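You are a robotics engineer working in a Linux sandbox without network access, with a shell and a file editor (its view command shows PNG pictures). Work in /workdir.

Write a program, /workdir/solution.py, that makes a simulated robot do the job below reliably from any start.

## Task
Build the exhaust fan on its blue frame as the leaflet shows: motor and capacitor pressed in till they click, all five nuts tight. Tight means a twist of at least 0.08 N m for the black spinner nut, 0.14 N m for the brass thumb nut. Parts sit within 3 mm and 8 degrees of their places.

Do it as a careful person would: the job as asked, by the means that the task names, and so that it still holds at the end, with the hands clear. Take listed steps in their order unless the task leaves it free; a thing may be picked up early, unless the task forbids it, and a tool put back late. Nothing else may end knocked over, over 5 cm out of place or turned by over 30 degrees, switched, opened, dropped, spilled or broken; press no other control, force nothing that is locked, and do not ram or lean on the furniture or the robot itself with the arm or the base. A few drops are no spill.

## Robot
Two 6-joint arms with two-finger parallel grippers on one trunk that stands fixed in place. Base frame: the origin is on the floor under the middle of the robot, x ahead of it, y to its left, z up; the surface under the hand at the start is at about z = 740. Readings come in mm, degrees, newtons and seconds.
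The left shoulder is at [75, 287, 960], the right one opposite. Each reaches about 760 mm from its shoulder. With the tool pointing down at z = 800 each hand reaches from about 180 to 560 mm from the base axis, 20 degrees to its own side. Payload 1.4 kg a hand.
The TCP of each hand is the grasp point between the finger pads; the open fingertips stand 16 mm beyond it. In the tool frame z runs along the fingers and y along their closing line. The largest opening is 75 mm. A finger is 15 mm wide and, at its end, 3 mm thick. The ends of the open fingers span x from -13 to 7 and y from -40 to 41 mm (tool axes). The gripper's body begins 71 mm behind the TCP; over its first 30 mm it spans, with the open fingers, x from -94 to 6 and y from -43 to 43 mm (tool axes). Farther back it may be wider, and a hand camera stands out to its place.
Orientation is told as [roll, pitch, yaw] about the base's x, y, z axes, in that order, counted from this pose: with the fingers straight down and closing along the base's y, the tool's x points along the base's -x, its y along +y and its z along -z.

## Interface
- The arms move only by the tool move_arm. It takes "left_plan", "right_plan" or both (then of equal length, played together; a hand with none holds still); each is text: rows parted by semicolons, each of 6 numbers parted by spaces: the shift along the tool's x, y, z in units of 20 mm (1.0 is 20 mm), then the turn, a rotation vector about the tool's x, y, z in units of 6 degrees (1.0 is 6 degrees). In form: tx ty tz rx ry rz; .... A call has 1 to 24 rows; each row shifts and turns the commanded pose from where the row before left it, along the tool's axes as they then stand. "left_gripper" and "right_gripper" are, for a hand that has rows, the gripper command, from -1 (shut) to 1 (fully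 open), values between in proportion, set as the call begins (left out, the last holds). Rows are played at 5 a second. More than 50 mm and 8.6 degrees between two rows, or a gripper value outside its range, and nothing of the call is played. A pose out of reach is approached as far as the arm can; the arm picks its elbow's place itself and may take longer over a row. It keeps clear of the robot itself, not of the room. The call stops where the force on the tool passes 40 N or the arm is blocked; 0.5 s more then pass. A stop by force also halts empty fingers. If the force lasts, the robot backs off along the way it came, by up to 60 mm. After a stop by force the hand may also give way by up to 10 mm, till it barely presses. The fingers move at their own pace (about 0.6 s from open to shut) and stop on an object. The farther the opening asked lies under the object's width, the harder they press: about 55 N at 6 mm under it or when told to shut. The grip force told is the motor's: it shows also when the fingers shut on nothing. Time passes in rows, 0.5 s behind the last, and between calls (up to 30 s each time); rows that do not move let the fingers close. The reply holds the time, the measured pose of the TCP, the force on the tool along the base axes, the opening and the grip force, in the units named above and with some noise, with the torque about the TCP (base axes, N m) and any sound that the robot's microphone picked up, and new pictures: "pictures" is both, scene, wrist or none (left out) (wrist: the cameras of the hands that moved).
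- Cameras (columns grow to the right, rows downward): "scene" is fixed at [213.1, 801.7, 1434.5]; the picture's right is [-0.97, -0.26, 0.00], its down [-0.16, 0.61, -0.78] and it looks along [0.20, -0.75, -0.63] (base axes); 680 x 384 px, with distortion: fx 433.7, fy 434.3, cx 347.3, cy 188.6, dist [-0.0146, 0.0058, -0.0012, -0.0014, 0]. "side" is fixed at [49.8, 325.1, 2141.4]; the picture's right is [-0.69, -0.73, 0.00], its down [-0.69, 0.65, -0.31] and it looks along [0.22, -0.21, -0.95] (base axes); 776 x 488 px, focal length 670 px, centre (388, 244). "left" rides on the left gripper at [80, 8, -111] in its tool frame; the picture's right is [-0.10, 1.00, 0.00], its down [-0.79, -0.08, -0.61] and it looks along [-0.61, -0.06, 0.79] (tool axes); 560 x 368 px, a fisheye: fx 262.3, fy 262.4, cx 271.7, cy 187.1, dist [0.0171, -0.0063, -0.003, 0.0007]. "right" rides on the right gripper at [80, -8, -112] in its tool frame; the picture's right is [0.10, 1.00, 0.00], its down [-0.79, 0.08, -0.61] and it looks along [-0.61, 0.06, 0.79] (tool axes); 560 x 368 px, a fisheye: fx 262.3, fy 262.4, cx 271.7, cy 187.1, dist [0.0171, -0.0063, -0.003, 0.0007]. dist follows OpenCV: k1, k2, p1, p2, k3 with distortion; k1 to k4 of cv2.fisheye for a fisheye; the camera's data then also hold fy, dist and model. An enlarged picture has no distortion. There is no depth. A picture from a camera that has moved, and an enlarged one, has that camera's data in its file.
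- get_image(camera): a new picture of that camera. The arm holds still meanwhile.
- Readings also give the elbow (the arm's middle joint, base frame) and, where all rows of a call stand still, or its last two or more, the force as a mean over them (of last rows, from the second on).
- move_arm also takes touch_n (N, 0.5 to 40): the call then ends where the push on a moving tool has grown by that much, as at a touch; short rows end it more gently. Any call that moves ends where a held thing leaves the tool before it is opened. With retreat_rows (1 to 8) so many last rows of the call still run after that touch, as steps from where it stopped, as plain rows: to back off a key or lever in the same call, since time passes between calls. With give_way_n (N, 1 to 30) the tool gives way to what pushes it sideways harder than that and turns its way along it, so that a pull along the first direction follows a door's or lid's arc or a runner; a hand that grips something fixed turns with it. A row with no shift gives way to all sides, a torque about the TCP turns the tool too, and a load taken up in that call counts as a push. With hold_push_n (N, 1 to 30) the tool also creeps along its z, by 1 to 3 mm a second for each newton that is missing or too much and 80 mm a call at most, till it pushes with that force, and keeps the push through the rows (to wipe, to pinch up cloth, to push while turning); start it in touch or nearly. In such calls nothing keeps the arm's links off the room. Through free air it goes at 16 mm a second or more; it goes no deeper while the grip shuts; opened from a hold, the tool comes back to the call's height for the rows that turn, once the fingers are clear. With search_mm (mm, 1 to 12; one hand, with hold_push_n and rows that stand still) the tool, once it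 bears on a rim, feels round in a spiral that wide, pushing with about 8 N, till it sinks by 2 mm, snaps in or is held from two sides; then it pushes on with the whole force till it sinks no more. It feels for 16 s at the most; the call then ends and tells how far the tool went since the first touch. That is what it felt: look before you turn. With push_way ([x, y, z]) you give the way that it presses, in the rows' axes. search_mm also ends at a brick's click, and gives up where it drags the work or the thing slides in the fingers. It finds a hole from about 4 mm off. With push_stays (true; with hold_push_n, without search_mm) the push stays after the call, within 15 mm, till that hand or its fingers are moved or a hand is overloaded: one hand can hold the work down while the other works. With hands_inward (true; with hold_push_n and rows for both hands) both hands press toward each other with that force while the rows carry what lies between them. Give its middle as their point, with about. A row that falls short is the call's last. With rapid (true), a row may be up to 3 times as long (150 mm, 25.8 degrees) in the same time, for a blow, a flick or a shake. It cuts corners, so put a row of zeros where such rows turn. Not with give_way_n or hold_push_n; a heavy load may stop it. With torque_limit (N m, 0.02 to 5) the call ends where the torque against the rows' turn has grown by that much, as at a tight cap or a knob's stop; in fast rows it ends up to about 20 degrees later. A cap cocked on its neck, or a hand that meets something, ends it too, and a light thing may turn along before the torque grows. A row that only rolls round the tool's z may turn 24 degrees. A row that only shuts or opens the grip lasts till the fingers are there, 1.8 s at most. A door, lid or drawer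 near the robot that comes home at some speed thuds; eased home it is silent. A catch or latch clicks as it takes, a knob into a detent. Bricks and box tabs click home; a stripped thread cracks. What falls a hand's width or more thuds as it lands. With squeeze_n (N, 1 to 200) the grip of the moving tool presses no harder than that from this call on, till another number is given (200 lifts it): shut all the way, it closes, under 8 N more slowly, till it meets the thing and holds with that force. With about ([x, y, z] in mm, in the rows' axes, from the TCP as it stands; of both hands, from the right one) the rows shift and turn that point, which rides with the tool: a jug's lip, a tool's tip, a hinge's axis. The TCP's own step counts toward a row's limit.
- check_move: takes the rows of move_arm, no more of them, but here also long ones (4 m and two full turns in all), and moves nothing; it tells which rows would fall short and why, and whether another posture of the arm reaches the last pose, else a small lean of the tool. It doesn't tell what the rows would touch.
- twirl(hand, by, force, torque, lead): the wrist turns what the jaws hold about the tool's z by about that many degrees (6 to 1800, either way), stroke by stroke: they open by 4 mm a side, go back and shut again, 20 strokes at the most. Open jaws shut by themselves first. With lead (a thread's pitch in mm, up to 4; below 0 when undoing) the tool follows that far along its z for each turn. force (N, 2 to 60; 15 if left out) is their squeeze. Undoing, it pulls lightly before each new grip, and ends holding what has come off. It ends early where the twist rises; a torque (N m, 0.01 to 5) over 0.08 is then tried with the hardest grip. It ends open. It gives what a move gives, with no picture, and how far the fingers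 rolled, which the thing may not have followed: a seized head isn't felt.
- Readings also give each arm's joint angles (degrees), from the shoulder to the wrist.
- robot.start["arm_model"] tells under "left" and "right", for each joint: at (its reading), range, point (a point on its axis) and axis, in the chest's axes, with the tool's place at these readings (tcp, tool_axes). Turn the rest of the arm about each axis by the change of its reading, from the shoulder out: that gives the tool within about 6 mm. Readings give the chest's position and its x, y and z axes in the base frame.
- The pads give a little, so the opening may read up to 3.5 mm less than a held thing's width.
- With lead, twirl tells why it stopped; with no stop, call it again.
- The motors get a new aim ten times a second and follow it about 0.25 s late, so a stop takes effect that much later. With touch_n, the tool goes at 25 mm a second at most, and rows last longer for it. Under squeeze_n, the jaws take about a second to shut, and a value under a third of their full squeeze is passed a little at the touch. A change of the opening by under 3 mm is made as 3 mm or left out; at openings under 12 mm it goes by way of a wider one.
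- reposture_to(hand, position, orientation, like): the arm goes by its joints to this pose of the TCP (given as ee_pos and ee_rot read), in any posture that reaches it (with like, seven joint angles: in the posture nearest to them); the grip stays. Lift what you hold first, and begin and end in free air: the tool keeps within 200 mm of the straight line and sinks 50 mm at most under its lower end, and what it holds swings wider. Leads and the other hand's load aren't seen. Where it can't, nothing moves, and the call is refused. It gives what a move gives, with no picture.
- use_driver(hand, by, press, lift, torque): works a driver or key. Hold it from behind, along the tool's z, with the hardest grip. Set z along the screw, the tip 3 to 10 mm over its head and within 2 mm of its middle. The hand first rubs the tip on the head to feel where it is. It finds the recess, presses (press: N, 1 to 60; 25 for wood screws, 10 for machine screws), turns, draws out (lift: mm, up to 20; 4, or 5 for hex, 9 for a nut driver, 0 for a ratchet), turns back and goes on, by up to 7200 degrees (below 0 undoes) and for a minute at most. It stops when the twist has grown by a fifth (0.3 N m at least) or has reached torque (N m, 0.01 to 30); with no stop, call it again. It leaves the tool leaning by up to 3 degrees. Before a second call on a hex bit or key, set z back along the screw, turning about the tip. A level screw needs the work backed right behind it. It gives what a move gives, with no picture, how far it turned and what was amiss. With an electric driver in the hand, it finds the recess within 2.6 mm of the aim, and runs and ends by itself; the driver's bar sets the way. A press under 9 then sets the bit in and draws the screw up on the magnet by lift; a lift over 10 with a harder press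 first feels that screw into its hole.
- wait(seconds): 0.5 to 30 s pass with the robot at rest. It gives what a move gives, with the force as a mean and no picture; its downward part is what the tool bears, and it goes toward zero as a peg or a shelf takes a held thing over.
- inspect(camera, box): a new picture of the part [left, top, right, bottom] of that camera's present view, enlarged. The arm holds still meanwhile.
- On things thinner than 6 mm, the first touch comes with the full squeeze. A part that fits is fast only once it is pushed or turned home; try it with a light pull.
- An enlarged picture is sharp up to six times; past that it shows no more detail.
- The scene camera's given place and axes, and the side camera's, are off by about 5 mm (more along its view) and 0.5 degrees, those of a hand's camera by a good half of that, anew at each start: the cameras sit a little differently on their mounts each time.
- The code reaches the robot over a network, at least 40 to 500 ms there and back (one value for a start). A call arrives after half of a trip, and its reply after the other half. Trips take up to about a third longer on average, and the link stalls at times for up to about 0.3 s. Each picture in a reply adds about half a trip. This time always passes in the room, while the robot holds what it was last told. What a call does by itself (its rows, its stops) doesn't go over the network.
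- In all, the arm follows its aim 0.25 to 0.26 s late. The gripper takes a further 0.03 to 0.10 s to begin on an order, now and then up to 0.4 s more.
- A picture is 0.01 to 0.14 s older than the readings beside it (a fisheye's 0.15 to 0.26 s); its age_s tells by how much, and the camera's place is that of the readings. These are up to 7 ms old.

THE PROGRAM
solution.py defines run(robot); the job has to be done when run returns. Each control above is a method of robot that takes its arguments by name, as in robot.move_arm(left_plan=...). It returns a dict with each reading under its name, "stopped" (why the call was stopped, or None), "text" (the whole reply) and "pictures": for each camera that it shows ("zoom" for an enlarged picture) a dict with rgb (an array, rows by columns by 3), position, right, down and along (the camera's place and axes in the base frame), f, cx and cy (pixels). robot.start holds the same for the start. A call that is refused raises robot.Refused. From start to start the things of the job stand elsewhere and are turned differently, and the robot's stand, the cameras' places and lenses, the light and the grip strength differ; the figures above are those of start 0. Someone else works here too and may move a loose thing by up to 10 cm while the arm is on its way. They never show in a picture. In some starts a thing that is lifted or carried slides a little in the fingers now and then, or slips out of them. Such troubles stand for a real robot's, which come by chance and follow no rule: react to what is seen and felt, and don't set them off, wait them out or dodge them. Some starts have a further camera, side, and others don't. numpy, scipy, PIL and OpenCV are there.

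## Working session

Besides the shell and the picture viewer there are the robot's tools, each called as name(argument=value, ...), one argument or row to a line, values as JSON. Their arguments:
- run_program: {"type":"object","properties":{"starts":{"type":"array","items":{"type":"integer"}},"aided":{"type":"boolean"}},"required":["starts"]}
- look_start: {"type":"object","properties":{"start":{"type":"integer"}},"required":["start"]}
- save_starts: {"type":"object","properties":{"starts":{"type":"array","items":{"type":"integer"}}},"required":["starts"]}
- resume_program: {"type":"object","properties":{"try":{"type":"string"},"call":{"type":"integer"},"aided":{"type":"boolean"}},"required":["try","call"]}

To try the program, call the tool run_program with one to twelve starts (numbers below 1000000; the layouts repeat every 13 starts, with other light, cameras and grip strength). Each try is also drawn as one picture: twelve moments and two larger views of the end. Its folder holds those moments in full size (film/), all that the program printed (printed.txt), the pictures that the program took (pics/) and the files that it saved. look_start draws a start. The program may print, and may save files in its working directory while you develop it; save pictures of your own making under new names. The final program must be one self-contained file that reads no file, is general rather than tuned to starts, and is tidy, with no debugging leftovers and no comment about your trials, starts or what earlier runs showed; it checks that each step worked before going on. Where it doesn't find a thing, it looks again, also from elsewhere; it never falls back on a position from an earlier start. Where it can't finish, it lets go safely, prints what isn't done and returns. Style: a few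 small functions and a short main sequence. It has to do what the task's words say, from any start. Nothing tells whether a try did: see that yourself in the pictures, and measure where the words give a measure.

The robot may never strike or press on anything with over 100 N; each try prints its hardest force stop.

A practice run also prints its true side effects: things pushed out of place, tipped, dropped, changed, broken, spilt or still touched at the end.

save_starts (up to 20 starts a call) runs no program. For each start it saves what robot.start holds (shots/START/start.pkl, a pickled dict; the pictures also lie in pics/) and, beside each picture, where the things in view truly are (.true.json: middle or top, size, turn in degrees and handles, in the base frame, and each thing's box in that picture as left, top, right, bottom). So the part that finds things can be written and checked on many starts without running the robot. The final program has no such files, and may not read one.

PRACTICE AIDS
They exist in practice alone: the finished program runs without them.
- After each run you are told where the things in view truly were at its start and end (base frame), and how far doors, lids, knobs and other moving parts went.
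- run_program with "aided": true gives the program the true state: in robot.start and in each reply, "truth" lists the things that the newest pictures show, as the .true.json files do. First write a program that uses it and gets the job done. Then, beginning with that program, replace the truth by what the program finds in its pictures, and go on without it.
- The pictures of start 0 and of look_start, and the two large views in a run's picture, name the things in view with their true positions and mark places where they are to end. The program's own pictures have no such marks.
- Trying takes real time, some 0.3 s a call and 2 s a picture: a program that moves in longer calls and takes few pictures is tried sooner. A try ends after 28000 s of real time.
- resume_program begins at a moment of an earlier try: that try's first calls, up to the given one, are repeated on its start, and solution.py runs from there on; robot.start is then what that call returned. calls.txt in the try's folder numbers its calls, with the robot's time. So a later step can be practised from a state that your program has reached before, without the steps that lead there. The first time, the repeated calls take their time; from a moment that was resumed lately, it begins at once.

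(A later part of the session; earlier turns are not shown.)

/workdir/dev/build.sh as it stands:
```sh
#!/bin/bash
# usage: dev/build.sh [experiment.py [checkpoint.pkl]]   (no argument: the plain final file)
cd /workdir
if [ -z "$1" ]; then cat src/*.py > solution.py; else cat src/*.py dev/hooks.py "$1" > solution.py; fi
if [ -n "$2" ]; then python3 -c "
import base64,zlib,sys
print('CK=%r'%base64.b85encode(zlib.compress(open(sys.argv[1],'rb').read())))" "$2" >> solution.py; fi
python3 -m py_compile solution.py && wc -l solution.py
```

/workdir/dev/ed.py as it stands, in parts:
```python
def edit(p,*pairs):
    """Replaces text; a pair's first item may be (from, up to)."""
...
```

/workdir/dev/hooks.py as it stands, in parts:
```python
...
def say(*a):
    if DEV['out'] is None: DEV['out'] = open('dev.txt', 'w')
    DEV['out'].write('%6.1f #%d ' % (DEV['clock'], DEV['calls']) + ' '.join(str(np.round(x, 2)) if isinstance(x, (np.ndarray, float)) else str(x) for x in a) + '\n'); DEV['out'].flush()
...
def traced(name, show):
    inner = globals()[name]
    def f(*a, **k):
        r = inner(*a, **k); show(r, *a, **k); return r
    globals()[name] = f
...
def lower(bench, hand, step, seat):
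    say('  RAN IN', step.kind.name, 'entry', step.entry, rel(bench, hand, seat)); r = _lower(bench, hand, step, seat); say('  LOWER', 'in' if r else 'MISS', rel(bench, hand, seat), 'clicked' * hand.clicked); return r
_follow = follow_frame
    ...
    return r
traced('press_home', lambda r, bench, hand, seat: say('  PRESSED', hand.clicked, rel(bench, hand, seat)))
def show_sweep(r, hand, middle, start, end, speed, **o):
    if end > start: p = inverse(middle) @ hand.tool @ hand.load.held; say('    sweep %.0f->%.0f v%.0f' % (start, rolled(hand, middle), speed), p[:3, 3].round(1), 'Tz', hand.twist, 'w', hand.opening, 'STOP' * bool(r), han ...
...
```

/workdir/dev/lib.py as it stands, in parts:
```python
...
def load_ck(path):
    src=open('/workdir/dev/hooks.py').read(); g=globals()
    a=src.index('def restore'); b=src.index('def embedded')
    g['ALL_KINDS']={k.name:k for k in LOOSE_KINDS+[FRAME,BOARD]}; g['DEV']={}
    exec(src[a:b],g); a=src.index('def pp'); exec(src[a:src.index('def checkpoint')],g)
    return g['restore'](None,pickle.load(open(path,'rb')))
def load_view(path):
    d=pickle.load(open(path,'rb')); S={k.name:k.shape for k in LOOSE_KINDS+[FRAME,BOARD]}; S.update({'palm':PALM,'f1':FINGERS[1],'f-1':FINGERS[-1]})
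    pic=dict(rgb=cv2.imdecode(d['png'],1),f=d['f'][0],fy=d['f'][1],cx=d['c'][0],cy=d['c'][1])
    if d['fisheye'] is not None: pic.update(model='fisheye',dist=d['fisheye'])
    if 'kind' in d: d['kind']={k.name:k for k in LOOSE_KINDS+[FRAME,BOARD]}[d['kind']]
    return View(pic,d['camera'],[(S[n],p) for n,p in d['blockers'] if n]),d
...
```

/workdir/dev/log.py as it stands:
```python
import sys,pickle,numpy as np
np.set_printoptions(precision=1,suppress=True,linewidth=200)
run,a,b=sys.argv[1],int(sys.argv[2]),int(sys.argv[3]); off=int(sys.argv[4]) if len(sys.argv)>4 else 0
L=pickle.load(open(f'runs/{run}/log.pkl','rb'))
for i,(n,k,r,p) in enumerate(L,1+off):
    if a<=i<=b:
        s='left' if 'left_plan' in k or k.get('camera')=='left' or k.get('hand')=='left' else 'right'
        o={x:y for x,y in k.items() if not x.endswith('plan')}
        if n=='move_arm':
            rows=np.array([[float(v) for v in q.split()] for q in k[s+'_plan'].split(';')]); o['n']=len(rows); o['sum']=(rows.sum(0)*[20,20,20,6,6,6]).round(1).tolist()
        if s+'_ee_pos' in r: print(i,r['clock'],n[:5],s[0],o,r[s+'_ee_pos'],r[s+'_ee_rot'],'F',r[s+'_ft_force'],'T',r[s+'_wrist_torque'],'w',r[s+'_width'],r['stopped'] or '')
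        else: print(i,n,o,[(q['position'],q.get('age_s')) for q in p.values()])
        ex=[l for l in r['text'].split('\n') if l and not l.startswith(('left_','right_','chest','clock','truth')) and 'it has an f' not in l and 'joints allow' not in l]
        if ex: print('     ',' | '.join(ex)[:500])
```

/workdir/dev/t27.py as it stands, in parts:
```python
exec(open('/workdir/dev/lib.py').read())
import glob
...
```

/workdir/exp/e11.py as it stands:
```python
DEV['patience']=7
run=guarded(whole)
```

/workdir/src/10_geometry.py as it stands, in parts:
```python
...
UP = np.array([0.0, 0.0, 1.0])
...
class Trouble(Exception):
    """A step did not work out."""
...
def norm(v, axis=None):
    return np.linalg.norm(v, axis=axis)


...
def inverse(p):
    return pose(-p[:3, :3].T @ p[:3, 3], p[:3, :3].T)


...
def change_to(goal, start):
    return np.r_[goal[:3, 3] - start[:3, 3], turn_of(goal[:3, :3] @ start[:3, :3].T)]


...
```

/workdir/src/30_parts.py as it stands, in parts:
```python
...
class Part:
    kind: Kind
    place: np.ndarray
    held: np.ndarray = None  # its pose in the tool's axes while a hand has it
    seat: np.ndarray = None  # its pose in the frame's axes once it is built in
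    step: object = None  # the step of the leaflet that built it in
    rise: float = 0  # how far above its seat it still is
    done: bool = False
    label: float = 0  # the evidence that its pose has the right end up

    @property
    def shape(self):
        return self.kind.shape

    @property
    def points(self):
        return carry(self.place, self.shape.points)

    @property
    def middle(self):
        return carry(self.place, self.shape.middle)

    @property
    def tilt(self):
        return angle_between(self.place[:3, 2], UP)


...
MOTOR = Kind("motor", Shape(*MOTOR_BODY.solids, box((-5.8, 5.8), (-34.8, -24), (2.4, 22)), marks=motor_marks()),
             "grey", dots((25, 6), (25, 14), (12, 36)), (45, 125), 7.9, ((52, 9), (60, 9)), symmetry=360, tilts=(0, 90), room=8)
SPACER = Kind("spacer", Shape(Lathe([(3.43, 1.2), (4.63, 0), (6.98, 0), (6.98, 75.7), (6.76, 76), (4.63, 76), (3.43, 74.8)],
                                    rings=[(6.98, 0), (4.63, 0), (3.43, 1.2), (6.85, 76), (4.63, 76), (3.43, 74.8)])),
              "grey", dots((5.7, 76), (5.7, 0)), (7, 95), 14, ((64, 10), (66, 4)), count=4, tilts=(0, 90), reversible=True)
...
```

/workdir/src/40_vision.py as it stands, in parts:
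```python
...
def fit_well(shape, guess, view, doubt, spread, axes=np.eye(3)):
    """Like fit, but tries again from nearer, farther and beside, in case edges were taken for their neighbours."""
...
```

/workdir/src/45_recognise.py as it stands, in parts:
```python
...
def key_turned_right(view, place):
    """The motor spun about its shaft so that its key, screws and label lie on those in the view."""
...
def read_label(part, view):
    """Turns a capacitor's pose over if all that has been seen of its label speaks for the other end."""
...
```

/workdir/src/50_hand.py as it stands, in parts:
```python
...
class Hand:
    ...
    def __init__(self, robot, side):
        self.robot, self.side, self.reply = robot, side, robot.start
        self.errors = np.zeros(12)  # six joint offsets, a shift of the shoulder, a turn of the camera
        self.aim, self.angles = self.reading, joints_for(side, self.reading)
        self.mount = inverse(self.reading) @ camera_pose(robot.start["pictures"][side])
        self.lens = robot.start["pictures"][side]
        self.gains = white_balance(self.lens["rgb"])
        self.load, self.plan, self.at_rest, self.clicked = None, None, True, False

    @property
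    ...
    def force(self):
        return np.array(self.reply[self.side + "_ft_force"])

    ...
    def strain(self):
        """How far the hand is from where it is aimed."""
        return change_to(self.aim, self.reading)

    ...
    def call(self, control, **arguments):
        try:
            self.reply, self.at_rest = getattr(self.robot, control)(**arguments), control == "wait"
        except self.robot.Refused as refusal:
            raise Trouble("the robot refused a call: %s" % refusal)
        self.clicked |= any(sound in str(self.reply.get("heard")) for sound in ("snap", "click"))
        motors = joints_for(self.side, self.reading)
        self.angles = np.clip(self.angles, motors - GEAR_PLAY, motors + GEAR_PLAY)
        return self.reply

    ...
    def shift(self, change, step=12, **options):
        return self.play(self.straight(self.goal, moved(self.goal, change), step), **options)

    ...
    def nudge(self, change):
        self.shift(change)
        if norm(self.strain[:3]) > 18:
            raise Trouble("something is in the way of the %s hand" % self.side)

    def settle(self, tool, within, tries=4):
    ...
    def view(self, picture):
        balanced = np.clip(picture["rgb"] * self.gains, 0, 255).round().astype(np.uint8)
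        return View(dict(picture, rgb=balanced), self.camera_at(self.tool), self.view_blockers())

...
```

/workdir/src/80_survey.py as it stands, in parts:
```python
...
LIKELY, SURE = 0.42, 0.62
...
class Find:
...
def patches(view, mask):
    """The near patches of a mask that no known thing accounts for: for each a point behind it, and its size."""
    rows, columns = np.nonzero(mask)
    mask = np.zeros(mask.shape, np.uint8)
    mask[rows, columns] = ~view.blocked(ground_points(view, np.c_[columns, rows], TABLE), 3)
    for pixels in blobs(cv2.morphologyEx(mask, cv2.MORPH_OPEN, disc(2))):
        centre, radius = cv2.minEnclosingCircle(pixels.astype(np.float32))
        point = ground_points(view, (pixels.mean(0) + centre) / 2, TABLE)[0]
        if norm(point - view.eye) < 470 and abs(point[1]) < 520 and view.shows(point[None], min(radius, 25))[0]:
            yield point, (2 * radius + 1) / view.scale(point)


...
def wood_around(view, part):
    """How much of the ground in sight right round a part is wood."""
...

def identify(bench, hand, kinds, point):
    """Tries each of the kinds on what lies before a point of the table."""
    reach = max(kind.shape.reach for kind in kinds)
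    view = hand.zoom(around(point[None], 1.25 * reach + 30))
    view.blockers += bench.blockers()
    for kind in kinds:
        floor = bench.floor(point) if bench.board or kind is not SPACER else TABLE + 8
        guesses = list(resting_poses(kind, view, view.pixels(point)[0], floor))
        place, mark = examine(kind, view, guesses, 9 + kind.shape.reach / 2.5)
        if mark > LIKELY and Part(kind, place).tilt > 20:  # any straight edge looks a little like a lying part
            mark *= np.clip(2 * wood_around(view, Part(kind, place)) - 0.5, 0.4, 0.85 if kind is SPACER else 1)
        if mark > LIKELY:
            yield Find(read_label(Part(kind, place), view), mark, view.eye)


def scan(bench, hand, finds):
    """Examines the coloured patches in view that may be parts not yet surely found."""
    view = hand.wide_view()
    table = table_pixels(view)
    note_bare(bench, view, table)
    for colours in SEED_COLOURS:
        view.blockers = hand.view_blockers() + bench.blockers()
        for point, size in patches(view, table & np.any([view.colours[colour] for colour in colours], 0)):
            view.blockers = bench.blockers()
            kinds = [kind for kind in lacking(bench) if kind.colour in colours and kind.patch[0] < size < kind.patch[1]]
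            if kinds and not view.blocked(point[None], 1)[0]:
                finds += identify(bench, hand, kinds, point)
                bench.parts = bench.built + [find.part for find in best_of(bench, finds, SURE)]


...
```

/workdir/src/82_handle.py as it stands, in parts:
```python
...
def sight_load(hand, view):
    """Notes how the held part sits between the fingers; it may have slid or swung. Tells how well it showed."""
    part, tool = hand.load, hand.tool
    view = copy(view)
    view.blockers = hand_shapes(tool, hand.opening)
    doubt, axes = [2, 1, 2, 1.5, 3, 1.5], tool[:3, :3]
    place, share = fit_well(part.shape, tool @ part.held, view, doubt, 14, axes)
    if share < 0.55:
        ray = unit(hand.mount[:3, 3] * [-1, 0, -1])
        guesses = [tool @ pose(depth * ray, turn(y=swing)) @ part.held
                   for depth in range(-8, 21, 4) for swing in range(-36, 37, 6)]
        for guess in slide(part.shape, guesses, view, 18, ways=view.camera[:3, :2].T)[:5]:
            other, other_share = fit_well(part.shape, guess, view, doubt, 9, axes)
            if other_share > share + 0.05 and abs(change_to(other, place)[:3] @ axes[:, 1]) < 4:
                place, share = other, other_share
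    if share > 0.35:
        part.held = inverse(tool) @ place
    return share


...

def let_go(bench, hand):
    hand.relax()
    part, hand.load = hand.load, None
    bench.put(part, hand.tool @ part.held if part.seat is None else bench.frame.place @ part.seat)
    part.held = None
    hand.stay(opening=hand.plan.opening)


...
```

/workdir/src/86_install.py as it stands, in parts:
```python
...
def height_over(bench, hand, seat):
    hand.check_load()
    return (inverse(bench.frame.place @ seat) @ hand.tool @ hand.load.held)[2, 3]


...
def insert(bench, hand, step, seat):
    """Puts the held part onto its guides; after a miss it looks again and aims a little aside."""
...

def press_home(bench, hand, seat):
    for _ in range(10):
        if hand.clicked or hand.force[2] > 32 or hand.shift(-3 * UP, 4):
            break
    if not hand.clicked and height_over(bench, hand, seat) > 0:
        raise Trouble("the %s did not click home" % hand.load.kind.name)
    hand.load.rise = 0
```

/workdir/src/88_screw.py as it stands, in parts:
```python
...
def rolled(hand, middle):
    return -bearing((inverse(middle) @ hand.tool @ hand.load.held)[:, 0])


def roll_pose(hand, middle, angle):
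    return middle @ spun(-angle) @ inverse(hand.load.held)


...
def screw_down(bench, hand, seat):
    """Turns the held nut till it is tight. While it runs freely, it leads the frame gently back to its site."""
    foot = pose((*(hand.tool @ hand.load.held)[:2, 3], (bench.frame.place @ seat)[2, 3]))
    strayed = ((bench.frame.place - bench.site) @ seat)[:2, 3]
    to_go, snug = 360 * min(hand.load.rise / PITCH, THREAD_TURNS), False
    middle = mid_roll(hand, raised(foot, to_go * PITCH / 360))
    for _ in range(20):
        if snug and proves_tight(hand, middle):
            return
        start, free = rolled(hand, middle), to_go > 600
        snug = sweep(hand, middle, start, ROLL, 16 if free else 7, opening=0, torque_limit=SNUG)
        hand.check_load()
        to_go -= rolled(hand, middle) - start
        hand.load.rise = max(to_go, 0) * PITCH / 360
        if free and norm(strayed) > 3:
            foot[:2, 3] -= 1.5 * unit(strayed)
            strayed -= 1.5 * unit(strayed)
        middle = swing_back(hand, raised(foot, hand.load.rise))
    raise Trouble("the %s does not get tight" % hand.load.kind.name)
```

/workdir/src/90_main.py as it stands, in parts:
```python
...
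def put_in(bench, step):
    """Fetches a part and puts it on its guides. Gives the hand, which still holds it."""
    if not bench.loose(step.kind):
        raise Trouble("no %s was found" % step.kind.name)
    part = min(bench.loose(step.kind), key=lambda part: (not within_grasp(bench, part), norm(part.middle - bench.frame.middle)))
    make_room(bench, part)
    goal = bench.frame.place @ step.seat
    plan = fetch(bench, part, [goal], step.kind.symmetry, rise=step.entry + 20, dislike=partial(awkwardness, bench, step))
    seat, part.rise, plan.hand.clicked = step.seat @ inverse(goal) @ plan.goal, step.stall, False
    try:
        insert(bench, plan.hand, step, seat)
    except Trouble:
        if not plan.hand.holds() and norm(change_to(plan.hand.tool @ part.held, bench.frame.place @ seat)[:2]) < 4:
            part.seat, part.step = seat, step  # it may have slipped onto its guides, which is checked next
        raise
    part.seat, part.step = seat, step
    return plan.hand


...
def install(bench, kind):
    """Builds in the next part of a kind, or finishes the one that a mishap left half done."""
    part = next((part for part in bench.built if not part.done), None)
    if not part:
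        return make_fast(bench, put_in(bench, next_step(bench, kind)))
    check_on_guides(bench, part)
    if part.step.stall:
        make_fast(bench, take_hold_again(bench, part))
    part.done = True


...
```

```bash
cd /workdir && python3 -c "
import cv2,numpy as np
ims=[cv2.imread('runs/044_start4/'+f) for f in ('o0477_load.jpg','o0477_frame1.jpg','o0501_load.jpg')]
ims=[cv2.resize(i,(560,560)) for i in ims]; cv2.imwrite('v/m.png',np.hstack(ims))"; grep -n "load share" runs/044_start4/dev.txt | sed -n 12,20p | cut -c1-140; grep -h -A3 "picked motor" runs/04[1-4]*/dev.txt | grep "load share" | cut -c14-110
```

```text
332:1088.0 #513   load share 0.54 held [21.62 -0.04 55.38] [ 20.62  14.26 108.84] width 7.5
334:1102.8 #517   load share 0.54 held [21.8  -0.08 55.31] [ 20.76  14.37 108.78] width 7.5
403:1322.8 #614   load share 0.77 held [ 9.11 -0.05 58.1 ] [  9.87   6.78 109.86] width 7.1
407:1329.5 #619   load share 0.78 held [ 9.1  -0.05 58.1 ] [  9.89   6.78 109.82] width 7.1
422:1377.6 #650   load share 0.74 held [11.5  -0.26 36.67] [ -1.99  24.62 -10.05] width 21.1
496:1593.8 #748   load share 0.56 held [  0.65 -19.93  12.77] [  37.2   104.27 -104.1 ] width 39.1
507:1652.3 #778   load share 0.61 held [-28.68  -0.2   17.15] [-99.43 -18.01 129.74] width 18.4
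516:1706.2 #810   load share 0.83 held [-21.9    0.5   33.75] [-61.12  -9.53 149.12] width 18.4
525:1757.0 #841   load share 0.71 held [ 7.95 -0.19 39.26] [ 2.89 14.98 19.65] width 18.4
 load share 0.55 held [-38.44   0.19  41.89] [ -8.39 -49.14  17.44] width 7.0
 load share 0.76 held [17.7  -0.11 57.74] [17.33 14.43 99.07] width 7.4
 load share 0.58 held [-31.47   0.28  47.17] [-10.63 -38.75  28.44] width 7.6
 load share 0.71 held [-1.06  0.23 56.98] [-0.28 -0.21 10.27] width 7.3
 load share 0.65 held [-39.94   0.72  41.35] [-13.32 -47.98  27.31] width 7.5
 load share 0.75 held [13.66  0.02 57.25] [ -9.23  13.08 -69.75] width 7.2
 load share 0.69 held [-34.59   0.05  46.58] [-10.69 -39.38  28.77] width 7.4
 load share 0.65 held [ 0.63 -0.01 60.18] [ -0.12  -0.03 -70.29] width 7.4
 load share 0.61 held [-32.25   0.12  47.32] [-10.66 -38.84  29.46] width 7.4
 load share 0.65 held [-1.72  0.12 59.98] [  -0.02    0.17 -129.72] width 7.4
 load share 0.66 held [-35.32   0.18  45.05] [-11.86 -43.86  27.91] width 7.3
 load share 0.65 held [-0.48 -0.01 58.67] [   0.13    0.14 -129.75] width 7.3
 load share 0.43 held [-49.03   0.28  33.97] [-80.46 -20.94 130.24] width 7.1
 load share 0.38 held [-47.86   0.3   40.71] [-72.82 -18.93 133.89] width 7.1
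 load share 0.65 held [-41.36   0.27  38.61] [-14.46 -53.1   27.22] width 7.2
 load share 0.67 held [ 1.29  0.19 58.53] [-0.29 -0.16 20.63] width 7.2
 load share 0.61 held [-31.81  -0.15  47.43] [-10.33 -39.32  29.21] width 7.4
 load share 0.66 held [-0.11  0.18 60.28] [  -0.35    0.14 -140.  ] width 7.2
 load share 0.74 held [54.42  0.04 -6.76] [-126.38   34.24  -95.28] width 7.6
 load share 0.64 held [-33.37  -0.03  47.48] [-10.12 -38.29  28.8 ] width 7.4
 load share 0.71 held [ 0.84 -0.01 60.42] [ -0.09   0.08 -39.95] width 7.2
 load share 0.60 held [-5.32  0.07 58.63] [-1.95 -4.85 38.77] width 7.5
 load share 0.70 held [50.63  0.22 -6.14] [-125.83   33.58  -96.08] width 7.6
 load share 0.71 held [10.6   0.06 59.73] [ 10.95   5.24 127.57] width 7.4
 load share 0.61 held [-58.35  -0.03  22.05] [-19.51 -73.57  25.56] width 7.5
 load share 0.66 held [-35.29   0.35  44.69] [-11.85 -43.17  28.15] width 7.5
 load share 0.52 held [10.86  0.01 58.24] [  9.2    6.49 109.79] width 7.5
 load share 0.77 held [ 9.11 -0.05 58.1 ] [  9.87   6.78 109.86] width 7.1
 load share 0.64 held [-35.97   0.32  44.57] [-11.74 -43.26  28.15] width 7.5
 load share 0.64 held [-0.39  0.11 60.33] [  -0.52    0.37 -129.79] width 7.1
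 load share 0.53 held [-46.56   0.02  44.23] [-18.23 -49.6   37.75] width 7.2
 load share 0.66 held [ 0.88 -0.01 58.09] [ 0.24  0.13 30.35] width 7.5
```

View /workdir/v/m.png

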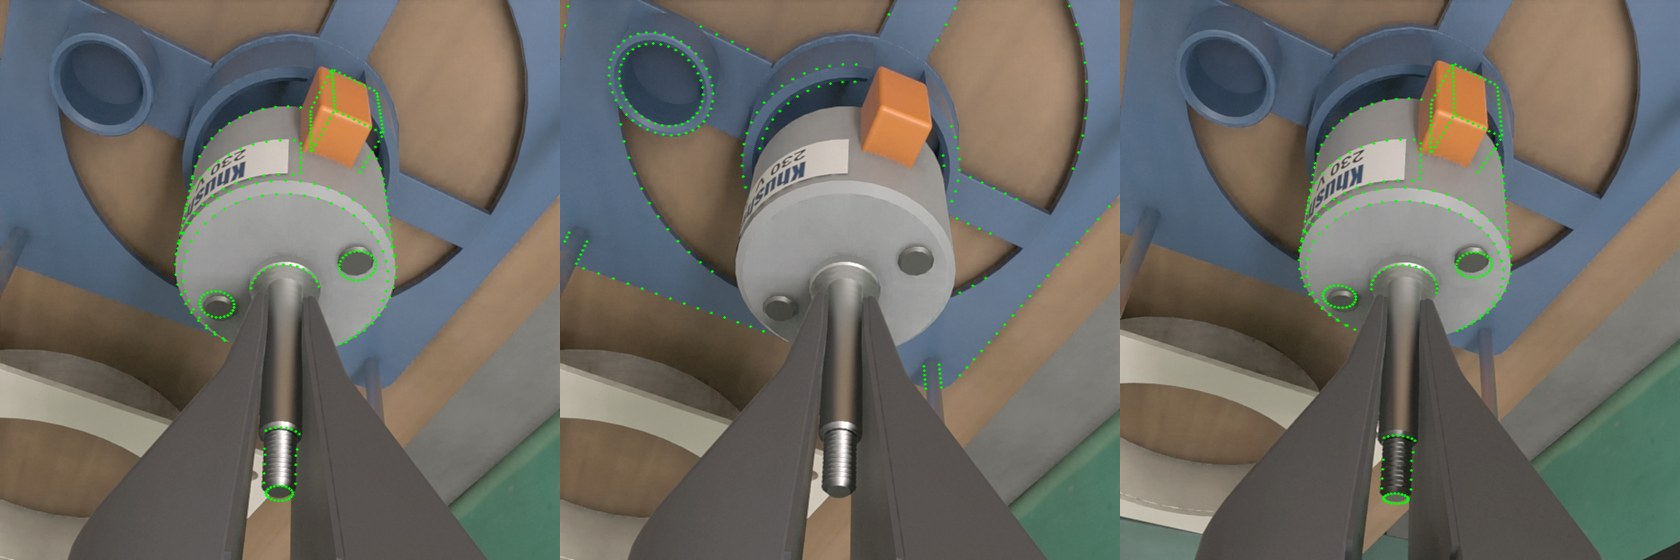

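```bash
cd /workdir && python3 - <<'E'
import re,glob,numpy as np
for f in sorted(glob.glob('runs/04[1-4]*/dev.txt')):
    out=[];cur=[]
    for l in open(f):
        m=re.search(r'sweep (\S+)->(\S+) v(\d+) \[\s*(\S+)\s+(\S+)\s+(\S+?)\s*\] Tz (\S+) w (\S+)',l)
        if m and int(m[3])>5: cur.append(np.hypot(float(m[4]),float(m[5])))
        if ' JOB ' in l or 'END' in l:
            if cur: out.append('%d:%.0f/%.0f'%(len(cur),np.median(cur),max(cur)))
            cur=[]
    print(f.split('/')[1],*out)
E
grep -A12 "LOWER in" runs/044_start3/dev.txt | grep -B3 -A10 "#92[0-9] .*LOWER" | cut -c1-150 | head -20; grep "sweep" runs/044_start3/dev.txt | sed -n '28,60p' | cut -c8-90
```

```text
041_start18 11:3/5 11:5/6 11:4/7 11:4/6 11:3/5
041_start22 10:4/7 10:3/4 11:6/13 11:4/7 11:3/6
041_start4
041_start7 10:3/5 11:4/7 10:2/5 11:4/6 11:2/5
042_start0 10:3/4 10:3/7 11:7/11 11:4/6 12:7/160
042_start11
042_start2 10:5/6 11:7/10 11:3/5 11:4/6 12:6/10
042_start4
043_start1 10:2/4 10:2/5 11:4/9 11:3/5 11:1/3
043_start11 12:4/13 11:1/2
043_start3 11:3/6
043_start4
044_start3 11:3/4 12:5/17 11:4/6 11:3/6 11:2/4
044_start4 11:5/6 11:6/10 11:3/5 11:5/9 11:4/4
044_start6 12:6/11 11:4/6 11:6/11 11:4/5 11:2/3
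044_start8 10:3/5 11:3/5 11:3/4 11:3/6 11:2/5
1451.1 #909   sink 2 left [-0.02  0.9  -1.43 -0.27  0.56  0.29]
1454.7 #912   picked thumb nut width 21.6 force [ 1.4 -3.  -2.9] held [ 0.83  0.   20.73] nominal [ 0.   0.  19.3]
--
1470.5 #922   LOWER in rel [ 0.1 -1.3  7.9] [ 0.2 -0.2  0.5] F [-2.6  1.6  1.1] strain [10.4  1.2 -6.9] w 21.6 
1475.9 #923     sweep -99->111 v16 [-5.6 -0.1  4.3] Tz 0.07 w 21.6  
1487.2 #927     sweep -109->111 v16 [ -3.3 -16.    1. ] Tz 0.1 w 18.8  
1496.0 #930     sweep -108->111 v16 [15.5  7.4  1.5] Tz 0.05 w 0.0  
1496.0 #930 TROUBLE the thumb nut has slipped out of the fingers ['run', 'persevere', 'persevere', 'install', 'make_fast', 'screw_down', 'check_load']
1512.3 #939   frame share 0.87 moved [ 0.5 -0.5  1.2 -0.1  0.  -3.1] [322.8 58.6 741.2|t0.1 b67 y-6.7] [([328.0, 58.0, 791.0], -7.0, 0)]
1512.3 #940   frame share 1.00 moved [-0.2  0.4 -0.1  0.   0.  -0.3] [322.6 59.0 741.2|t0.1 b32 y-7.0] [([328.0, 58.0, 791.0], -7.0, 0)]
1524.3 #950   examine thumb nut mark 0.89 [455.6 -121.8 741.4|t0.1 b131 y-0.0] 
1524.3 #951   examine thumb nut mark 0.94 [528.5 -137.8 741.0|t0.2 b117 y-0.0] 
1541.2 #959   examine thumb nut mark 0.82 [381.2 -297.2 740.4|t0.2 b121 y0.0] 
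1546.0 #962 TOOK STOCK [322.6 59.0 741.2|t0.1 b32 y-7.0] lacking []
#1008     sweep -102->-100 v2 [-0.2 -1.7  0.8] Tz 0.33 w 21.6  
#1073     sweep 87->110 v16 [ 1.6 -0.2  1.1] Tz 0.08 w 21.6  
#1075     sweep -110->109 v16 [2.2 0.3 2.1] Tz 0.1 w 21.2  
#1077     sweep -109->109 v16 [1.2 0.3 1. ] Tz 0.06 w 21.6  
#1079     sweep -110->108 v16 [2.8 1.7 1. ] Tz 0.1 w 21.6  
#1081     sweep -110->108 v16 [1.6 2.3 0.9] Tz 0.08 w 21.2  
#1083     sweep -109->108 v16 [2.7 2.7 0.9] Tz 0.09 w 21.6  
#1085     sweep -109->108 v16 [2.  3.  0.7] Tz 0.09 w 21.6  
#1087     sweep -110->108 v16 [3.1 4.9 1.5] Tz 0.06 w 21.2  
#1089     sweep -110->109 v16 [3.  4.5 1.6] Tz 0.07 w 21.6  
#1092     sweep -110->109 v7 [3.4 4.9 1.9] Tz 0.08 w 21.6  
#1096     sweep -110->66 v7 [2.1 5.5 1.3] Tz -0.33 w 21.2 STOP 
#1098     sweep -110->-111 v2 [ 3.7 -0.5  1.3] Tz 0.47 w 21.4  
#1136     sweep 55->109 v16 [ 3.6 -0.6  0.2] Tz 0.09 w 21.4  
#1140     sweep -110->109 v16 [ 1.3 -0.1 -0.9] Tz 0.06 w 21.6  
#1143     sweep -111->109 v16 [ 2.4  2.1 -0.8] Tz 0.05 w 21.6  
#1145     sweep -110->110 v16 [ 1.6  0.5 -1.5] Tz 0.08 w 21.2  
#1147     sweep -109->110 v16 [ 0.6 -0.  -1.9] Tz 0.1 w 21.6  
#1149     sweep -109->109 v16 [-1.5  2.2 -1.9] Tz 0.07 w 21.6  
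#1151     sweep -109->109 v16 [-1.5  3.5 -2.4] Tz 0.06 w 21.2  
#1153     sweep -109->109 v16 [-1.8  4.2 -1.9] Tz 0.11 w 21.4  
#1157     sweep -110->109 v7 [-1.5  4.1 -1.1] Tz 0.08 w 21.6  
#1160     sweep -109->109 v7 [-1.1  3.3 -2. ] Tz 0.06 w 21.4  
#1164     sweep -110->27 v7 [-0.1  6.1 -1.4] Tz -0.2 w 21.2 STOP 
#1167     sweep -110->-109 v2 [2.7 0.5 2.1] Tz 0.28 w 21.6  
#1168     sweep -106->-105 v2 [ 2.4 -0.3  1.8] Tz 0.31 w 21.6  
#1169     sweep -102->-102 v2 [ 2.2 -0.3  1.9] Tz 0.35 w 21.6  
#1239     sweep 10->107 v16 [2.7 0.4 0.7] Tz 0.06 w 21.6  
#1242     sweep -112->108 v16 [2.9 1.  0.3] Tz 0.08 w 21.6  
#1244     sweep -110->108 v16 [1.4 0.2 0.2] Tz 0.09 w 21.4  
#1247     sweep -112->108 v16 [ 0.9 -0.4  0.3] Tz 0.1 w 21.2  
#1249     sweep -111->108 v16 [ 1.2  0.8 -0.1] Tz 0.05 w 21.6  
#1251     sweep -111->107 v16 [ 0.6  0.2 -0.1] Tz 0.03 w 21.6  
```

```bash
cd /workdir && python3 - <<'E'
import pickle,glob
for f in sorted(glob.glob('runs/04[1-4]*/log.pkl')):
    L=pickle.load(open(f,'rb'))
    print(f.split('/')[1],[(i+1,r['heard']) for i,(n,k,r,p) in enumerate(L) if r.get('heard')])
E
python3 dev/log.py 044_start6 432 438 0 | cut -c1-260; grep "DONE capacitor" runs/04[1-4]*/dev.txt | cut -c1-150
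```

```text
041_start18 [(299, 'snap'), (397, 'snap'), (449, 'thud')]
041_start22 [(305, 'snap'), (411, 'snap')]
041_start4 []
041_start7 [(457, 'snap'), (525, 'snap')]
042_start0 [(456, 'snap'), (553, 'snap'), (1239, 'thud')]
042_start11 [(381, 'snap')]
042_start2 [(321, 'snap'), (415, 'snap')]
042_start4 [(287, 'thud'), (371, 'thud, thud'), (372, 'thud, thud')]
043_start1 [(401, 'snap'), (576, 'snap')]
043_start11 [(434, 'snap'), (530, 'snap')]
043_start3 [(441, 'snap'), (545, 'snap')]
043_start4 [(416, 'snap')]
044_start3 [(417, 'snap'), (521, 'snap')]
044_start4 [(625, 'snap'), (851, 'snap')]
044_start6 [(332, 'snap'), (437, 'snap')]
044_start8 [(361, 'snap'), (437, 'snap')]
432 863.7 wait r {'seconds': 0.5} [337.5, 11.4, 820.9] [-1.9, -2.5, 89.2] F [-0.4, 0.8, 1.7] T [-0.07, -0.01, -0.06] w 18.4 
433 inspect {'camera': 'right', 'box': [126, 60, 416, 350]} [(array([339.7, -74.1, 929.6]), 0.205)]
434 inspect {'camera': 'right', 'box': [228, 119, 315, 206]} [(array([339.7, -74.2, 929.6]), 0.199)]
435 868.9 move_ r {'n': 13, 'sum': [1.0, -0.4, 19.8, -0.2, 0.0, -0.0]} [337.9, 10.3, 803.2] [-1.7, -2.6, 89.3] F [-1.6, -0.3, 6.5] T [-0.05, 0.09, -0.08] w 18.4 
436 870.2 move_ r {'touch_n': 13, 'n': 2, 'sum': [0.2, -0.2, 7.4, 0.0, 0.0, 0.0]} [338.2, 10.2, 797.7] [-1.6, -2.5, 89.3] F [-3.1, -3.7, 11.5] T [-0.02, 0.09, -0.02] w 18.4 
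437 871.3 move_ r {'n': 1, 'sum': [0.1, -0.1, 3.0, 0.0, 0.0, 0.0]} [338.5, 10.5, 795.0] [-1.4, -2.4, 89.3] F [-3.2, -1.0, 10.7] T [-0.05, 0.04, -0.07] w 18.4 
      heard: snap
438 872.6 move_ r {'n': 2, 'sum': [-4.4, -9.6, -7.6, 2.5, -0.4, 0.8]} [339.8, 10.7, 796.2] [-1.6, -2.3, 89.1] F [-7.5, -6.3, -0.5] T [-0.05, -0.02, 0.12] w 18.4 
runs/041_start18/dev.txt: 722.1 #402 DONE capacitor [([395.0, 149.0, 766.0], -28.0, 1), ([342.0, 151.0, 791.0], -2.0, 0)]
runs/041_start22/dev.txt: 632.1 #416 DONE capacitor [([367.0, 100.0, 766.0], -47.0, 1), ([315.0, 99.0, 791.0], 1.0, 0)]
runs/041_start7/dev.txt: 918.7 #530 DONE capacitor [([325.0, 54.0, 766.0], -81.0, 0), ([325.0, 1.0, 791.0], 90.0, 0)]
runs/042_start0/dev.txt: 886.8 #558 DONE capacitor [([385.0, 50.0, 766.0], -65.0, 1), ([332.0, 51.0, 791.0], -1.0, 0)]
runs/042_start2/dev.txt: 710.8 #420 DONE capacitor [([321.0, 5.0, 766.0], -99.0, 1), ([374.0, 6.0, 791.0], -179.0, 0)]
runs/043_start1/dev.txt:1145.1 #581 DONE capacitor [([369.0, 75.0, 766.0], -36.0, 1), ([316.0, 75.0, 791.0], 1.0, 0)]
runs/043_start11/dev.txt:1080.7 #535 DONE capacitor [([329.0, 3.0, 766.0], -88.0, 1), ([341.0, 55.0, 791.0], -104.0, 0)]
runs/043_start3/dev.txt: 921.3 #550 DONE capacitor [([383.0, 64.0, 766.0], -3.0, 1), ([330.0, 64.0, 791.0], 0.0, 0)]
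runs/044_start3/dev.txt: 858.8 #526 DONE capacitor [([382.0, 62.0, 766.0], -22.0, 0), ([329.0, 62.0, 791.0], 0.0, 0)]
runs/044_start4/dev.txt:1778.4 #856 DONE capacitor [([410.0, -27.0, 766.0], -17.0, 1), ([357.0, -26.0, 791.0], -2.0, 0)]
runs/044_start6/dev.txt: 877.3 #442 DONE capacitor [([344.0, 2.0, 767.0], 103.0, 1), ([343.0, 55.0, 791.0], -89.0, 0)]
runs/044_start8/dev.txt: 673.8 #442 DONE capacitor [([382.0, 125.0, 766.0], -20.0, 0), ([329.0, 125.0, 791.0], 0.0, 0)]
```

```bash
cd /workdir && cat > /tmp/e.py <<'E'
import sys; sys.path.insert(0,'/workdir/dev')
from ed import edit
edit('src/30_parts.py',
 ("    done: bool = False\n", "    clicked: bool = False\n    fast: bool = False  # pressed home or screwed tight, if it needs to be\n    done: bool = False  # fast, and seen in its place\n"))
edit('src/50_hand.py',
 ("        self.load, self.plan, self.at_rest, self.clicked = None, None, True, False\n", "        self.load, self.plan, self.at_rest = None, None, True\n"),
 ('''        self.clicked |= any(sound in str(self.reply.get("heard")) for sound in ("snap", "click"))
''', '''        if self.load and any(sound in str(self.reply.get("heard")) for sound in ("snap", "click")):
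            self.load.clicked = True
'''),
 ("        if norm(self.strain[:3]) > 18:\n", "        if norm(self.strain[:3]) > 30 or self.strain[2] < -18:\n"))
edit('src/80_survey.py',
 ("abs(point[1]) < 520 and view", "point[0] > 180 and abs(point[1]) < 520 and view"),
 (("        if mark > LIKELY and Part(kind, place).tilt > 20:", "def scan("), '''        if mark > LIKELY:
            part = read_label(Part(kind, place), view)
            yield Find(part, mark * credence(view, part), view.eye)


'''),
 ("def identify(", '''def credence(view, part):
    """How much a good fit says: any straight edge looks a little like a lying part, most of all like a spacer."""
    upright, lying = (1.15, 0.6) if part.kind is SPACER else (1, 1)
    return upright if part.tilt < 20 else lying * np.clip(2 * wood_around(view, part) - 0.5, 0.4, 1)


def identify('''))
edit('src/82_handle.py',
 ("    if share > 0.35:\n        part.held", '''    if part.kind is MOTOR:  # it may also have turned about its shaft
        turned = fit_well(part.shape, key_turned_right(view, place), view, doubt, 7, axes)
        place, share = max((place, share), turned, key=lambda result: result[1])
    if share > 0.35:
        part.held'''))
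edit('src/86_install.py',
 (("def press_home(", None), '''def press_home(bench, hand, seat):
    """Presses in small steps till the part clicks, and one step more."""
    part = hand.load
    for _ in range(12):
        clicked = part.clicked
        if hand.force[2] > 34 or hand.shift(-3 * UP, 4) or clicked:
            break
    if height_over(bench, hand, seat) > -1 and not part.clicked:
        raise Trouble("the %s did not click home" % part.kind.name)
    part.rise = 0
'''))
edit('src/88_screw.py',
 ("        to_go -= rolled(hand, middle) - start\n", "        hand.settle(roll_pose(hand, middle, rolled(hand, middle)), 7, 2)  # a stroke may drag the frame along\n        to_go -= rolled(hand, middle) - start\n"))
edit('src/90_main.py',
 ("    seat, part.rise, plan.hand.clicked = step.seat @ inverse(goal) @ plan.goal, step.stall, False\n", "    seat, part.rise, part.fast = step.seat @ inverse(goal) @ plan.goal, step.stall, not step.stall\n"),
 ("    let_go(bench, hand)\n    hand.shift(45 * UP)\n", "    part.fast = True\n    let_go(bench, hand)\n    hand.shift(45 * UP)\n"),
 ("    if part.step.stall:\n        make_fast", "    if not part.fast:\n        make_fast"))
edit('dev/hooks.py',
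 ("'clicked' * hand.clicked", "'clicked' * hand.load.clicked"), ("say('  PRESSED', hand.clicked,", "say('  PRESSED', hand.load.clicked,"),
 ("def show_sweep", "traced('credence', lambda r, view, part: say('    credence %.2f' % r))\ndef show_sweep"))
E
python3 /tmp/e.py && cat > dev/t28.py <<'E'
exec(open('/workdir/dev/lib.py').read())
import glob,types
ims=[]
for f in sorted(glob.glob('runs/04[34]*/v*_load.pkl')):
    v,d=load_view(f)
    if d['kind'] is not MOTOR: continue
    h=types.SimpleNamespace(load=Part(MOTOR,None,held=d['held']),tool=d['tool'],opening=d['opening'],mount=d['mount'])
    t=time.time(); s=sight_load(h,v); print(f[5:],'%.2f'%s,change_to(h.load.held,d['held']).round(1),'%.1fs'%(time.time()-t))
E
python3 dev/t28.py
```

```text
043_start11/v0306_load.pkl 0.61 [-0. -0.  0. -0. -0.  0.] 1.8s
043_start4/v0387_load.pkl 0.71 [-0.1  0.1  0.2  0.1 -0.  -1.1] 1.5s
044_start4/v0408_load.pkl 0.61 [ 0.1  0.1 -0.2 -0.1 -0.1 -0.2] 1.7s
044_start4/v0472_load.pkl 0.78 [ 0.1  0.   0.3 -0.8  0.2 -4.8] 4.3s
044_start4/v0477_load.pkl 0.76 [ 0.   0.   0.1 -0.8  0.  -4.9] 4.4s
044_start4/v0483_load.pkl 0.79 [ 0.   0.  -0.  -0.9  0.  -4.9] 4.4s
044_start4/v0489_load.pkl 0.77 [-0.1  0.1  1.  -1.1  0.5 -5. ] 4.4s
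044_start4/v0495_load.pkl 0.79 [ 0.3  0.  -0.4 -1.5  0.3 -5.4] 1.1s
044_start4/v0501_load.pkl 0.78 [-0.   0.   0.2 -1.9  0.1 -6. ] 4.3s
044_start4/v0507_load.pkl 0.77 [ 0.1  0.  -0.1 -1.9  0.  -5.5] 4.2s
044_start4/v0513_load.pkl 0.78 [ 0.2 -0.  -0.2 -2.3  0.1 -6. ] 4.2s
044_start4/v0517_load.pkl 0.77 [-0.  -0.  -0.1 -2.4 -0.  -6. ] 4.2s
044_start8/v0324_load.pkl 0.59 [ 0.1 -0.   0.5  0.1  0.7 -0.2] 1.9s
```

```bash
cd /workdir && dev/build.sh exp/e11.py
```

```text
2314 solution.py
```

run_program(
  starts=[10,24,12,17],
  aided=true,
)

```text
start 10: the program ran to its end; ended at 2299 s after 1147 calls; force stops 0; side effects: none; picture: runs/045_start10/film.png
truly, at the start (base frame, mm): blue exhaust fan frame middle [447.0, 184.0, 791.0], turned 4.0 degrees; yellow shaft collar middle [267.0, 264.0, 746.0], turned -94.0 degrees; small red rotor middle [237.0, 156.0, 755.0], turned 112.0 degrees; cream duct ring middle [322.0, 415.0, 756.0], turned -17.0 degrees; small black guard middle [520.0, 365.0, 759.0], turned -95.0 degrees; long spacer middle [382.0, 22.0, 786.0], turned 88.0 degrees; long spacer middle [381.0, -28.0, 786.0], turned 88.0 degrees; long spacer middle [379.0, -78.0, 786.0], turned 88.0 degrees; long spacer middle [378.0, -128.0, 786.0], turned 88.0 degrees; small grey motor middle [463.0, -58.0, 762.0], turned 151.0 degrees; small round capacitor middle [578.0, -94.0, 750.0], turned -124.0 degrees; black spinner nut middle [393.0, -225.0, 749.0], turned 43.0 degrees; brass thumb nut middle [318.0, 285.0, 747.0], turned -98.0 degrees; brass thumb nut middle [504.0, -179.0, 747.0], turned 57.0 degrees; brass thumb nut middle [262.0, -224.0, 747.0], turned -155.0 degrees; brass thumb nut middle [342.0, 30.0, 755.0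], turned -104.0 degrees
truly, at the end (base frame, mm): blue exhaust fan frame middle [341.0, 162.0, 791.0], turned -4.0 degrees; yellow shaft collar middle [341.0, 162.0, 791.0], turned 155.0 degrees; small red rotor middle [342.0, 164.0, 812.0], turned 29.0 degrees; cream duct ring middle [341.0, 162.0, 808.0], turned -94.0 degrees; small black guard middle [341.0, 162.0, 844.0], turned -94.0 degrees; long spacer middle [403.0, 91.0, 784.0], turned -130.0 degrees; long spacer middle [411.0, 223.0, 784.0], turned -60.0 degrees; long spacer middle [271.0, 101.0, 784.0], turned 71.0 degrees; long spacer middle [280.0, 232.0, 784.0], turned 39.0 degrees; small grey motor middle [341.0, 157.0, 792.0], turned -4.0 degrees; small round capacitor middle [394.0, 158.0, 766.0], turned 166.0 degrees; black spinner nut middle [341.0, 162.0, 836.0], turned -6.0 degrees; brass thumb nut middle [403.0, 91.0, 835.0], turned -143.0 degrees; brass thumb nut middle [271.0, 100.0, 835.0], turned 70.0 degrees; brass thumb nut middle [280.0, 232.0, 835.0], turned 32.0 degrees; brass thumb nut middle [412.0, 223.0, 835.0], turned -106.0 degrees
The fan is built.
['#620 the spacer is not where it was']

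start 24: the program ran to its end; ended at 2325 s after 1165 calls; force stops 0; side effects: none; picture: runs/045_start24/film.png
truly, at the start (base frame, mm): blue exhaust fan frame middle [471.0, 65.0, 791.0], turned -88.0 degrees; yellow shaft collar middle [250.0, -31.0, 746.0], turned -175.0 degrees; small red rotor middle [268.0, 86.0, 755.0], turned 141.0 degrees; cream duct ring middle [294.0, 302.0, 756.0], turned 99.0 degrees; small black guard middle [511.0, 274.0, 759.0], turned 89.0 degrees; long spacer middle [368.0, -85.0, 786.0], turned 90.0 degrees; long spacer middle [368.0, -135.0, 786.0], turned 90.0 degrees; long spacer middle [368.0, -185.0, 786.0], turned 90.0 degrees; long spacer middle [368.0, -235.0, 786.0], turned 90.0 degrees; small grey motor middle [659.0, -281.0, 762.0], turned -38.0 degrees; small round capacitor middle [316.0, -324.0, 750.0], turned 64.0 degrees; black spinner nut middle [449.0, -133.0, 749.0], turned 55.0 degrees; brass thumb nut middle [258.0, -297.0, 747.0], turned 163.0 degrees; brass thumb nut middle [585.0, 98.0, 747.0], turned -32.0 degrees; brass thumb nut middle [540.0, -200.0, 747.0], turned -141.0 degrees; brass thumb nut middle [597.0, -27.0, 747.0], turned -50.0 degrees
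truly, at the end (base frame, mm): blue exhaust fan frame middle [325.0, 72.0, 791.0], turned -104.0 degrees; yellow shaft collar middle [326.0, 72.0, 791.0], turned 177.0 degrees; small red rotor middle [323.0, 73.0, 812.0], turned 120.0 degrees; cream duct ring middle [326.0, 73.0, 808.0], turned 76.0 degrees; small black guard middle [326.0, 72.0, 844.0], turned 77.0 degrees; long spacer middle [374.0, -7.0, 784.0], turned 86.0 degrees; long spacer middle [406.0, 121.0, 784.0], turned 74.0 degrees; long spacer middle [246.0, 24.0, 784.0], turned 85.0 degrees; long spacer middle [277.0, 153.0, 784.0], turned 84.0 degrees; small grey motor middle [321.0, 73.0, 792.0], turned -104.0 degrees; small round capacitor middle [313.0, 21.0, 766.0], turned -93.0 degrees; black spinner nut middle [325.0, 72.0, 836.0], turned -130.0 degrees; brass thumb nut middle [277.0, 152.0, 835.0], turned -18.0 degrees; brass thumb nut middle [374.0, -7.0, 835.0], turned 166.0 degrees; brass thumb nut middle [246.0, 24.0, 835.0], turned 24.0 degrees; brass thumb nut middle [405.0, 121.0, 835.0], turned 44.0 degrees
The fan is built.
[]

start 12: the program ran to its end; ended at 2279 s after 1176 calls; force stops 0; side effects: none; picture: runs/045_start12/film.png
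truly, at the start (base frame, mm): blue exhaust fan frame middle [528.0, 42.0, 791.0], turned -86.0 degrees; yellow shaft collar middle [305.0, -217.0, 754.0], turned 20.0 degrees; small red rotor middle [330.0, 35.0, 755.0], turned 18.0 degrees; cream duct ring middle [374.0, 242.0, 756.0], turned -103.0 degrees; small black guard middle [580.0, 295.0, 759.0], turned 19.0 degrees; long spacer middle [418.0, -135.0, 786.0], turned 90.0 degrees; long spacer middle [418.0, -185.0, 786.0], turned 90.0 degrees; long spacer middle [418.0, -235.0, 786.0], turned 90.0 degrees; long spacer middle [418.0, -285.0, 786.0], turned 90.0 degrees; small grey motor middle [522.0, -166.0, 762.0], turned 152.0 degrees; small round capacitor middle [295.0, -69.0, 750.0], turned 4.0 degrees; black spinner nut middle [547.0, -278.0, 749.0], turned -174.0 degrees; brass thumb nut middle [346.0, -237.0, 755.0], turned 76.0 degrees; brass thumb nut middle [597.0, -76.0, 747.0], turned -142.0 degrees; brass thumb nut middle [722.0, -220.0, 747.0], turned 177.0 degrees; brass thumb nut middle [321.0, -365.0, 747.0], turned 51.0 degrees
truly, at the end (base frame, mm): blue exhaust fan frame middle [354.0, -7.0, 791.0], turned 177.0 degrees; yellow shaft collar middle [353.0, -7.0, 791.0], turned 148.0 degrees; small red rotor middle [353.0, -6.0, 812.0], turned 66.0 degrees; cream duct ring middle [354.0, -7.0, 808.0], turned 177.0 degrees; small black guard middle [355.0, -7.0, 844.0], turned -93.0 degrees; long spacer middle [423.0, 56.0, 784.0], turned -31.0 degrees; long spacer middle [417.0, -75.0, 784.0], turned -160.0 degrees; long spacer middle [285.0, -70.0, 784.0], turned 69.0 degrees; long spacer middle [291.0, 62.0, 784.0], turned 30.0 degrees; small grey motor middle [354.0, -2.0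, 792.0], turned 178.0 degrees; small round capacitor middle [301.0, -4.0, 766.0], turned -16.0 degrees; black spinner nut middle [354.0, -7.0, 836.0], turned -126.0 degrees; brass thumb nut middle [423.0, 56.0, 835.0], turned -3.0 degrees; brass thumb nut middle [417.0, -76.0, 835.0], turned -123.0 degrees; brass thumb nut middle [291.0, 62.0, 835.0], turned 79.0 degrees; brass thumb nut middle [285.0, -70.0, 835.0], turned -145.0 degrees
The fan is built.
[]

start 17: the program ran to its end; ended at 2199 s after 1262 calls; force stops 0; side effects: none; picture: runs/045_start17/film.png
truly, at the start (base frame, mm): blue exhaust fan frame middle [521.0, -34.0, 791.0], turned -91.0 degrees; yellow shaft collar middle [265.0, -224.0, 746.0], turned -147.0 degrees; small red rotor middle [334.0, -19.0, 755.0], turned -22.0 degrees; cream duct ring middle [392.0, 157.0, 756.0], turned -94.0 degrees; small black guard middle [598.0, 176.0, 759.0], turned -1.0 degrees; long spacer middle [418.0, -185.0, 786.0], turned 90.0 degrees; long spacer middle [418.0, -235.0, 786.0], turned 90.0 degrees; long spacer middle [418.0, -285.0, 786.0], turned 90.0 degrees; long spacer middle [418.0, -335.0, 786.0], turned 90.0 degrees; small grey motor middle [520.0, -200.0, 762.0], turned -42.0 degrees; small round capacitor middle [694.0, -295.0, 750.0], turned -148.0 degrees; black spinner nut middle [638.0, -165.0, 749.0], turned 99.0 degrees; brass thumb nut middle [499.0, -354.0, 747.0], turned -90.0 degrees; brass thumb nut middle [565.0, -284.0, 747.0], turned 91.0 degrees; brass thumb nut middle [285.0, -176.0, 751.0], turned -87.0 degrees; brass thumb nut middle [456.0, -283.0, 750.0], turned 138.0 degrees
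truly, at the end (base frame, mm): blue exhaust fan frame middle [357.0, -26.0, 791.0], turned -93.0 degrees; yellow shaft collar middle [356.0, -26.0, 791.0], turned -138.0 degrees; small red rotor middle [358.0, -28.0, 812.0], turned -113.0 degrees; cream duct ring middle [357.0, -25.0, 808.0], turned -93.0 degrees; small black guard middle [357.0, -26.0, 844.0], turned -3.0 degrees; long spacer middle [426.0, 36.0, 784.0], turned 147.0 degrees; long spacer middle [419.0, -95.0, 784.0], turned 127.0 degrees; long spacer middle [294.0, 43.0, 784.0], turned 60.0 degrees; long spacer middle [287.0, -88.0, 784.0], turned -167.0 degrees; small grey motor middle [352.0, -26.0, 792.0], turned -94.0 degrees; small round capacitor middle [354.0, -79.0, 766.0], turned -168.0 degrees; black spinner nut middle [357.0, -26.0, 836.0], turned 38.0 degrees; brass thumb nut middle [287.0, -88.0, 835.0], turned -166.0 degrees; brass thumb nut middle [294.0, 43.0, 835.0], turned -69.0 degrees; brass thumb nut middle [426.0, 36.0, 835.0], turned 15.0 degrees; brass thumb nut middle [419.0, -96.0, 835.0], turned -69.0 degrees
The fan is built.
['#846 the left arm could not go where it was sent']
```

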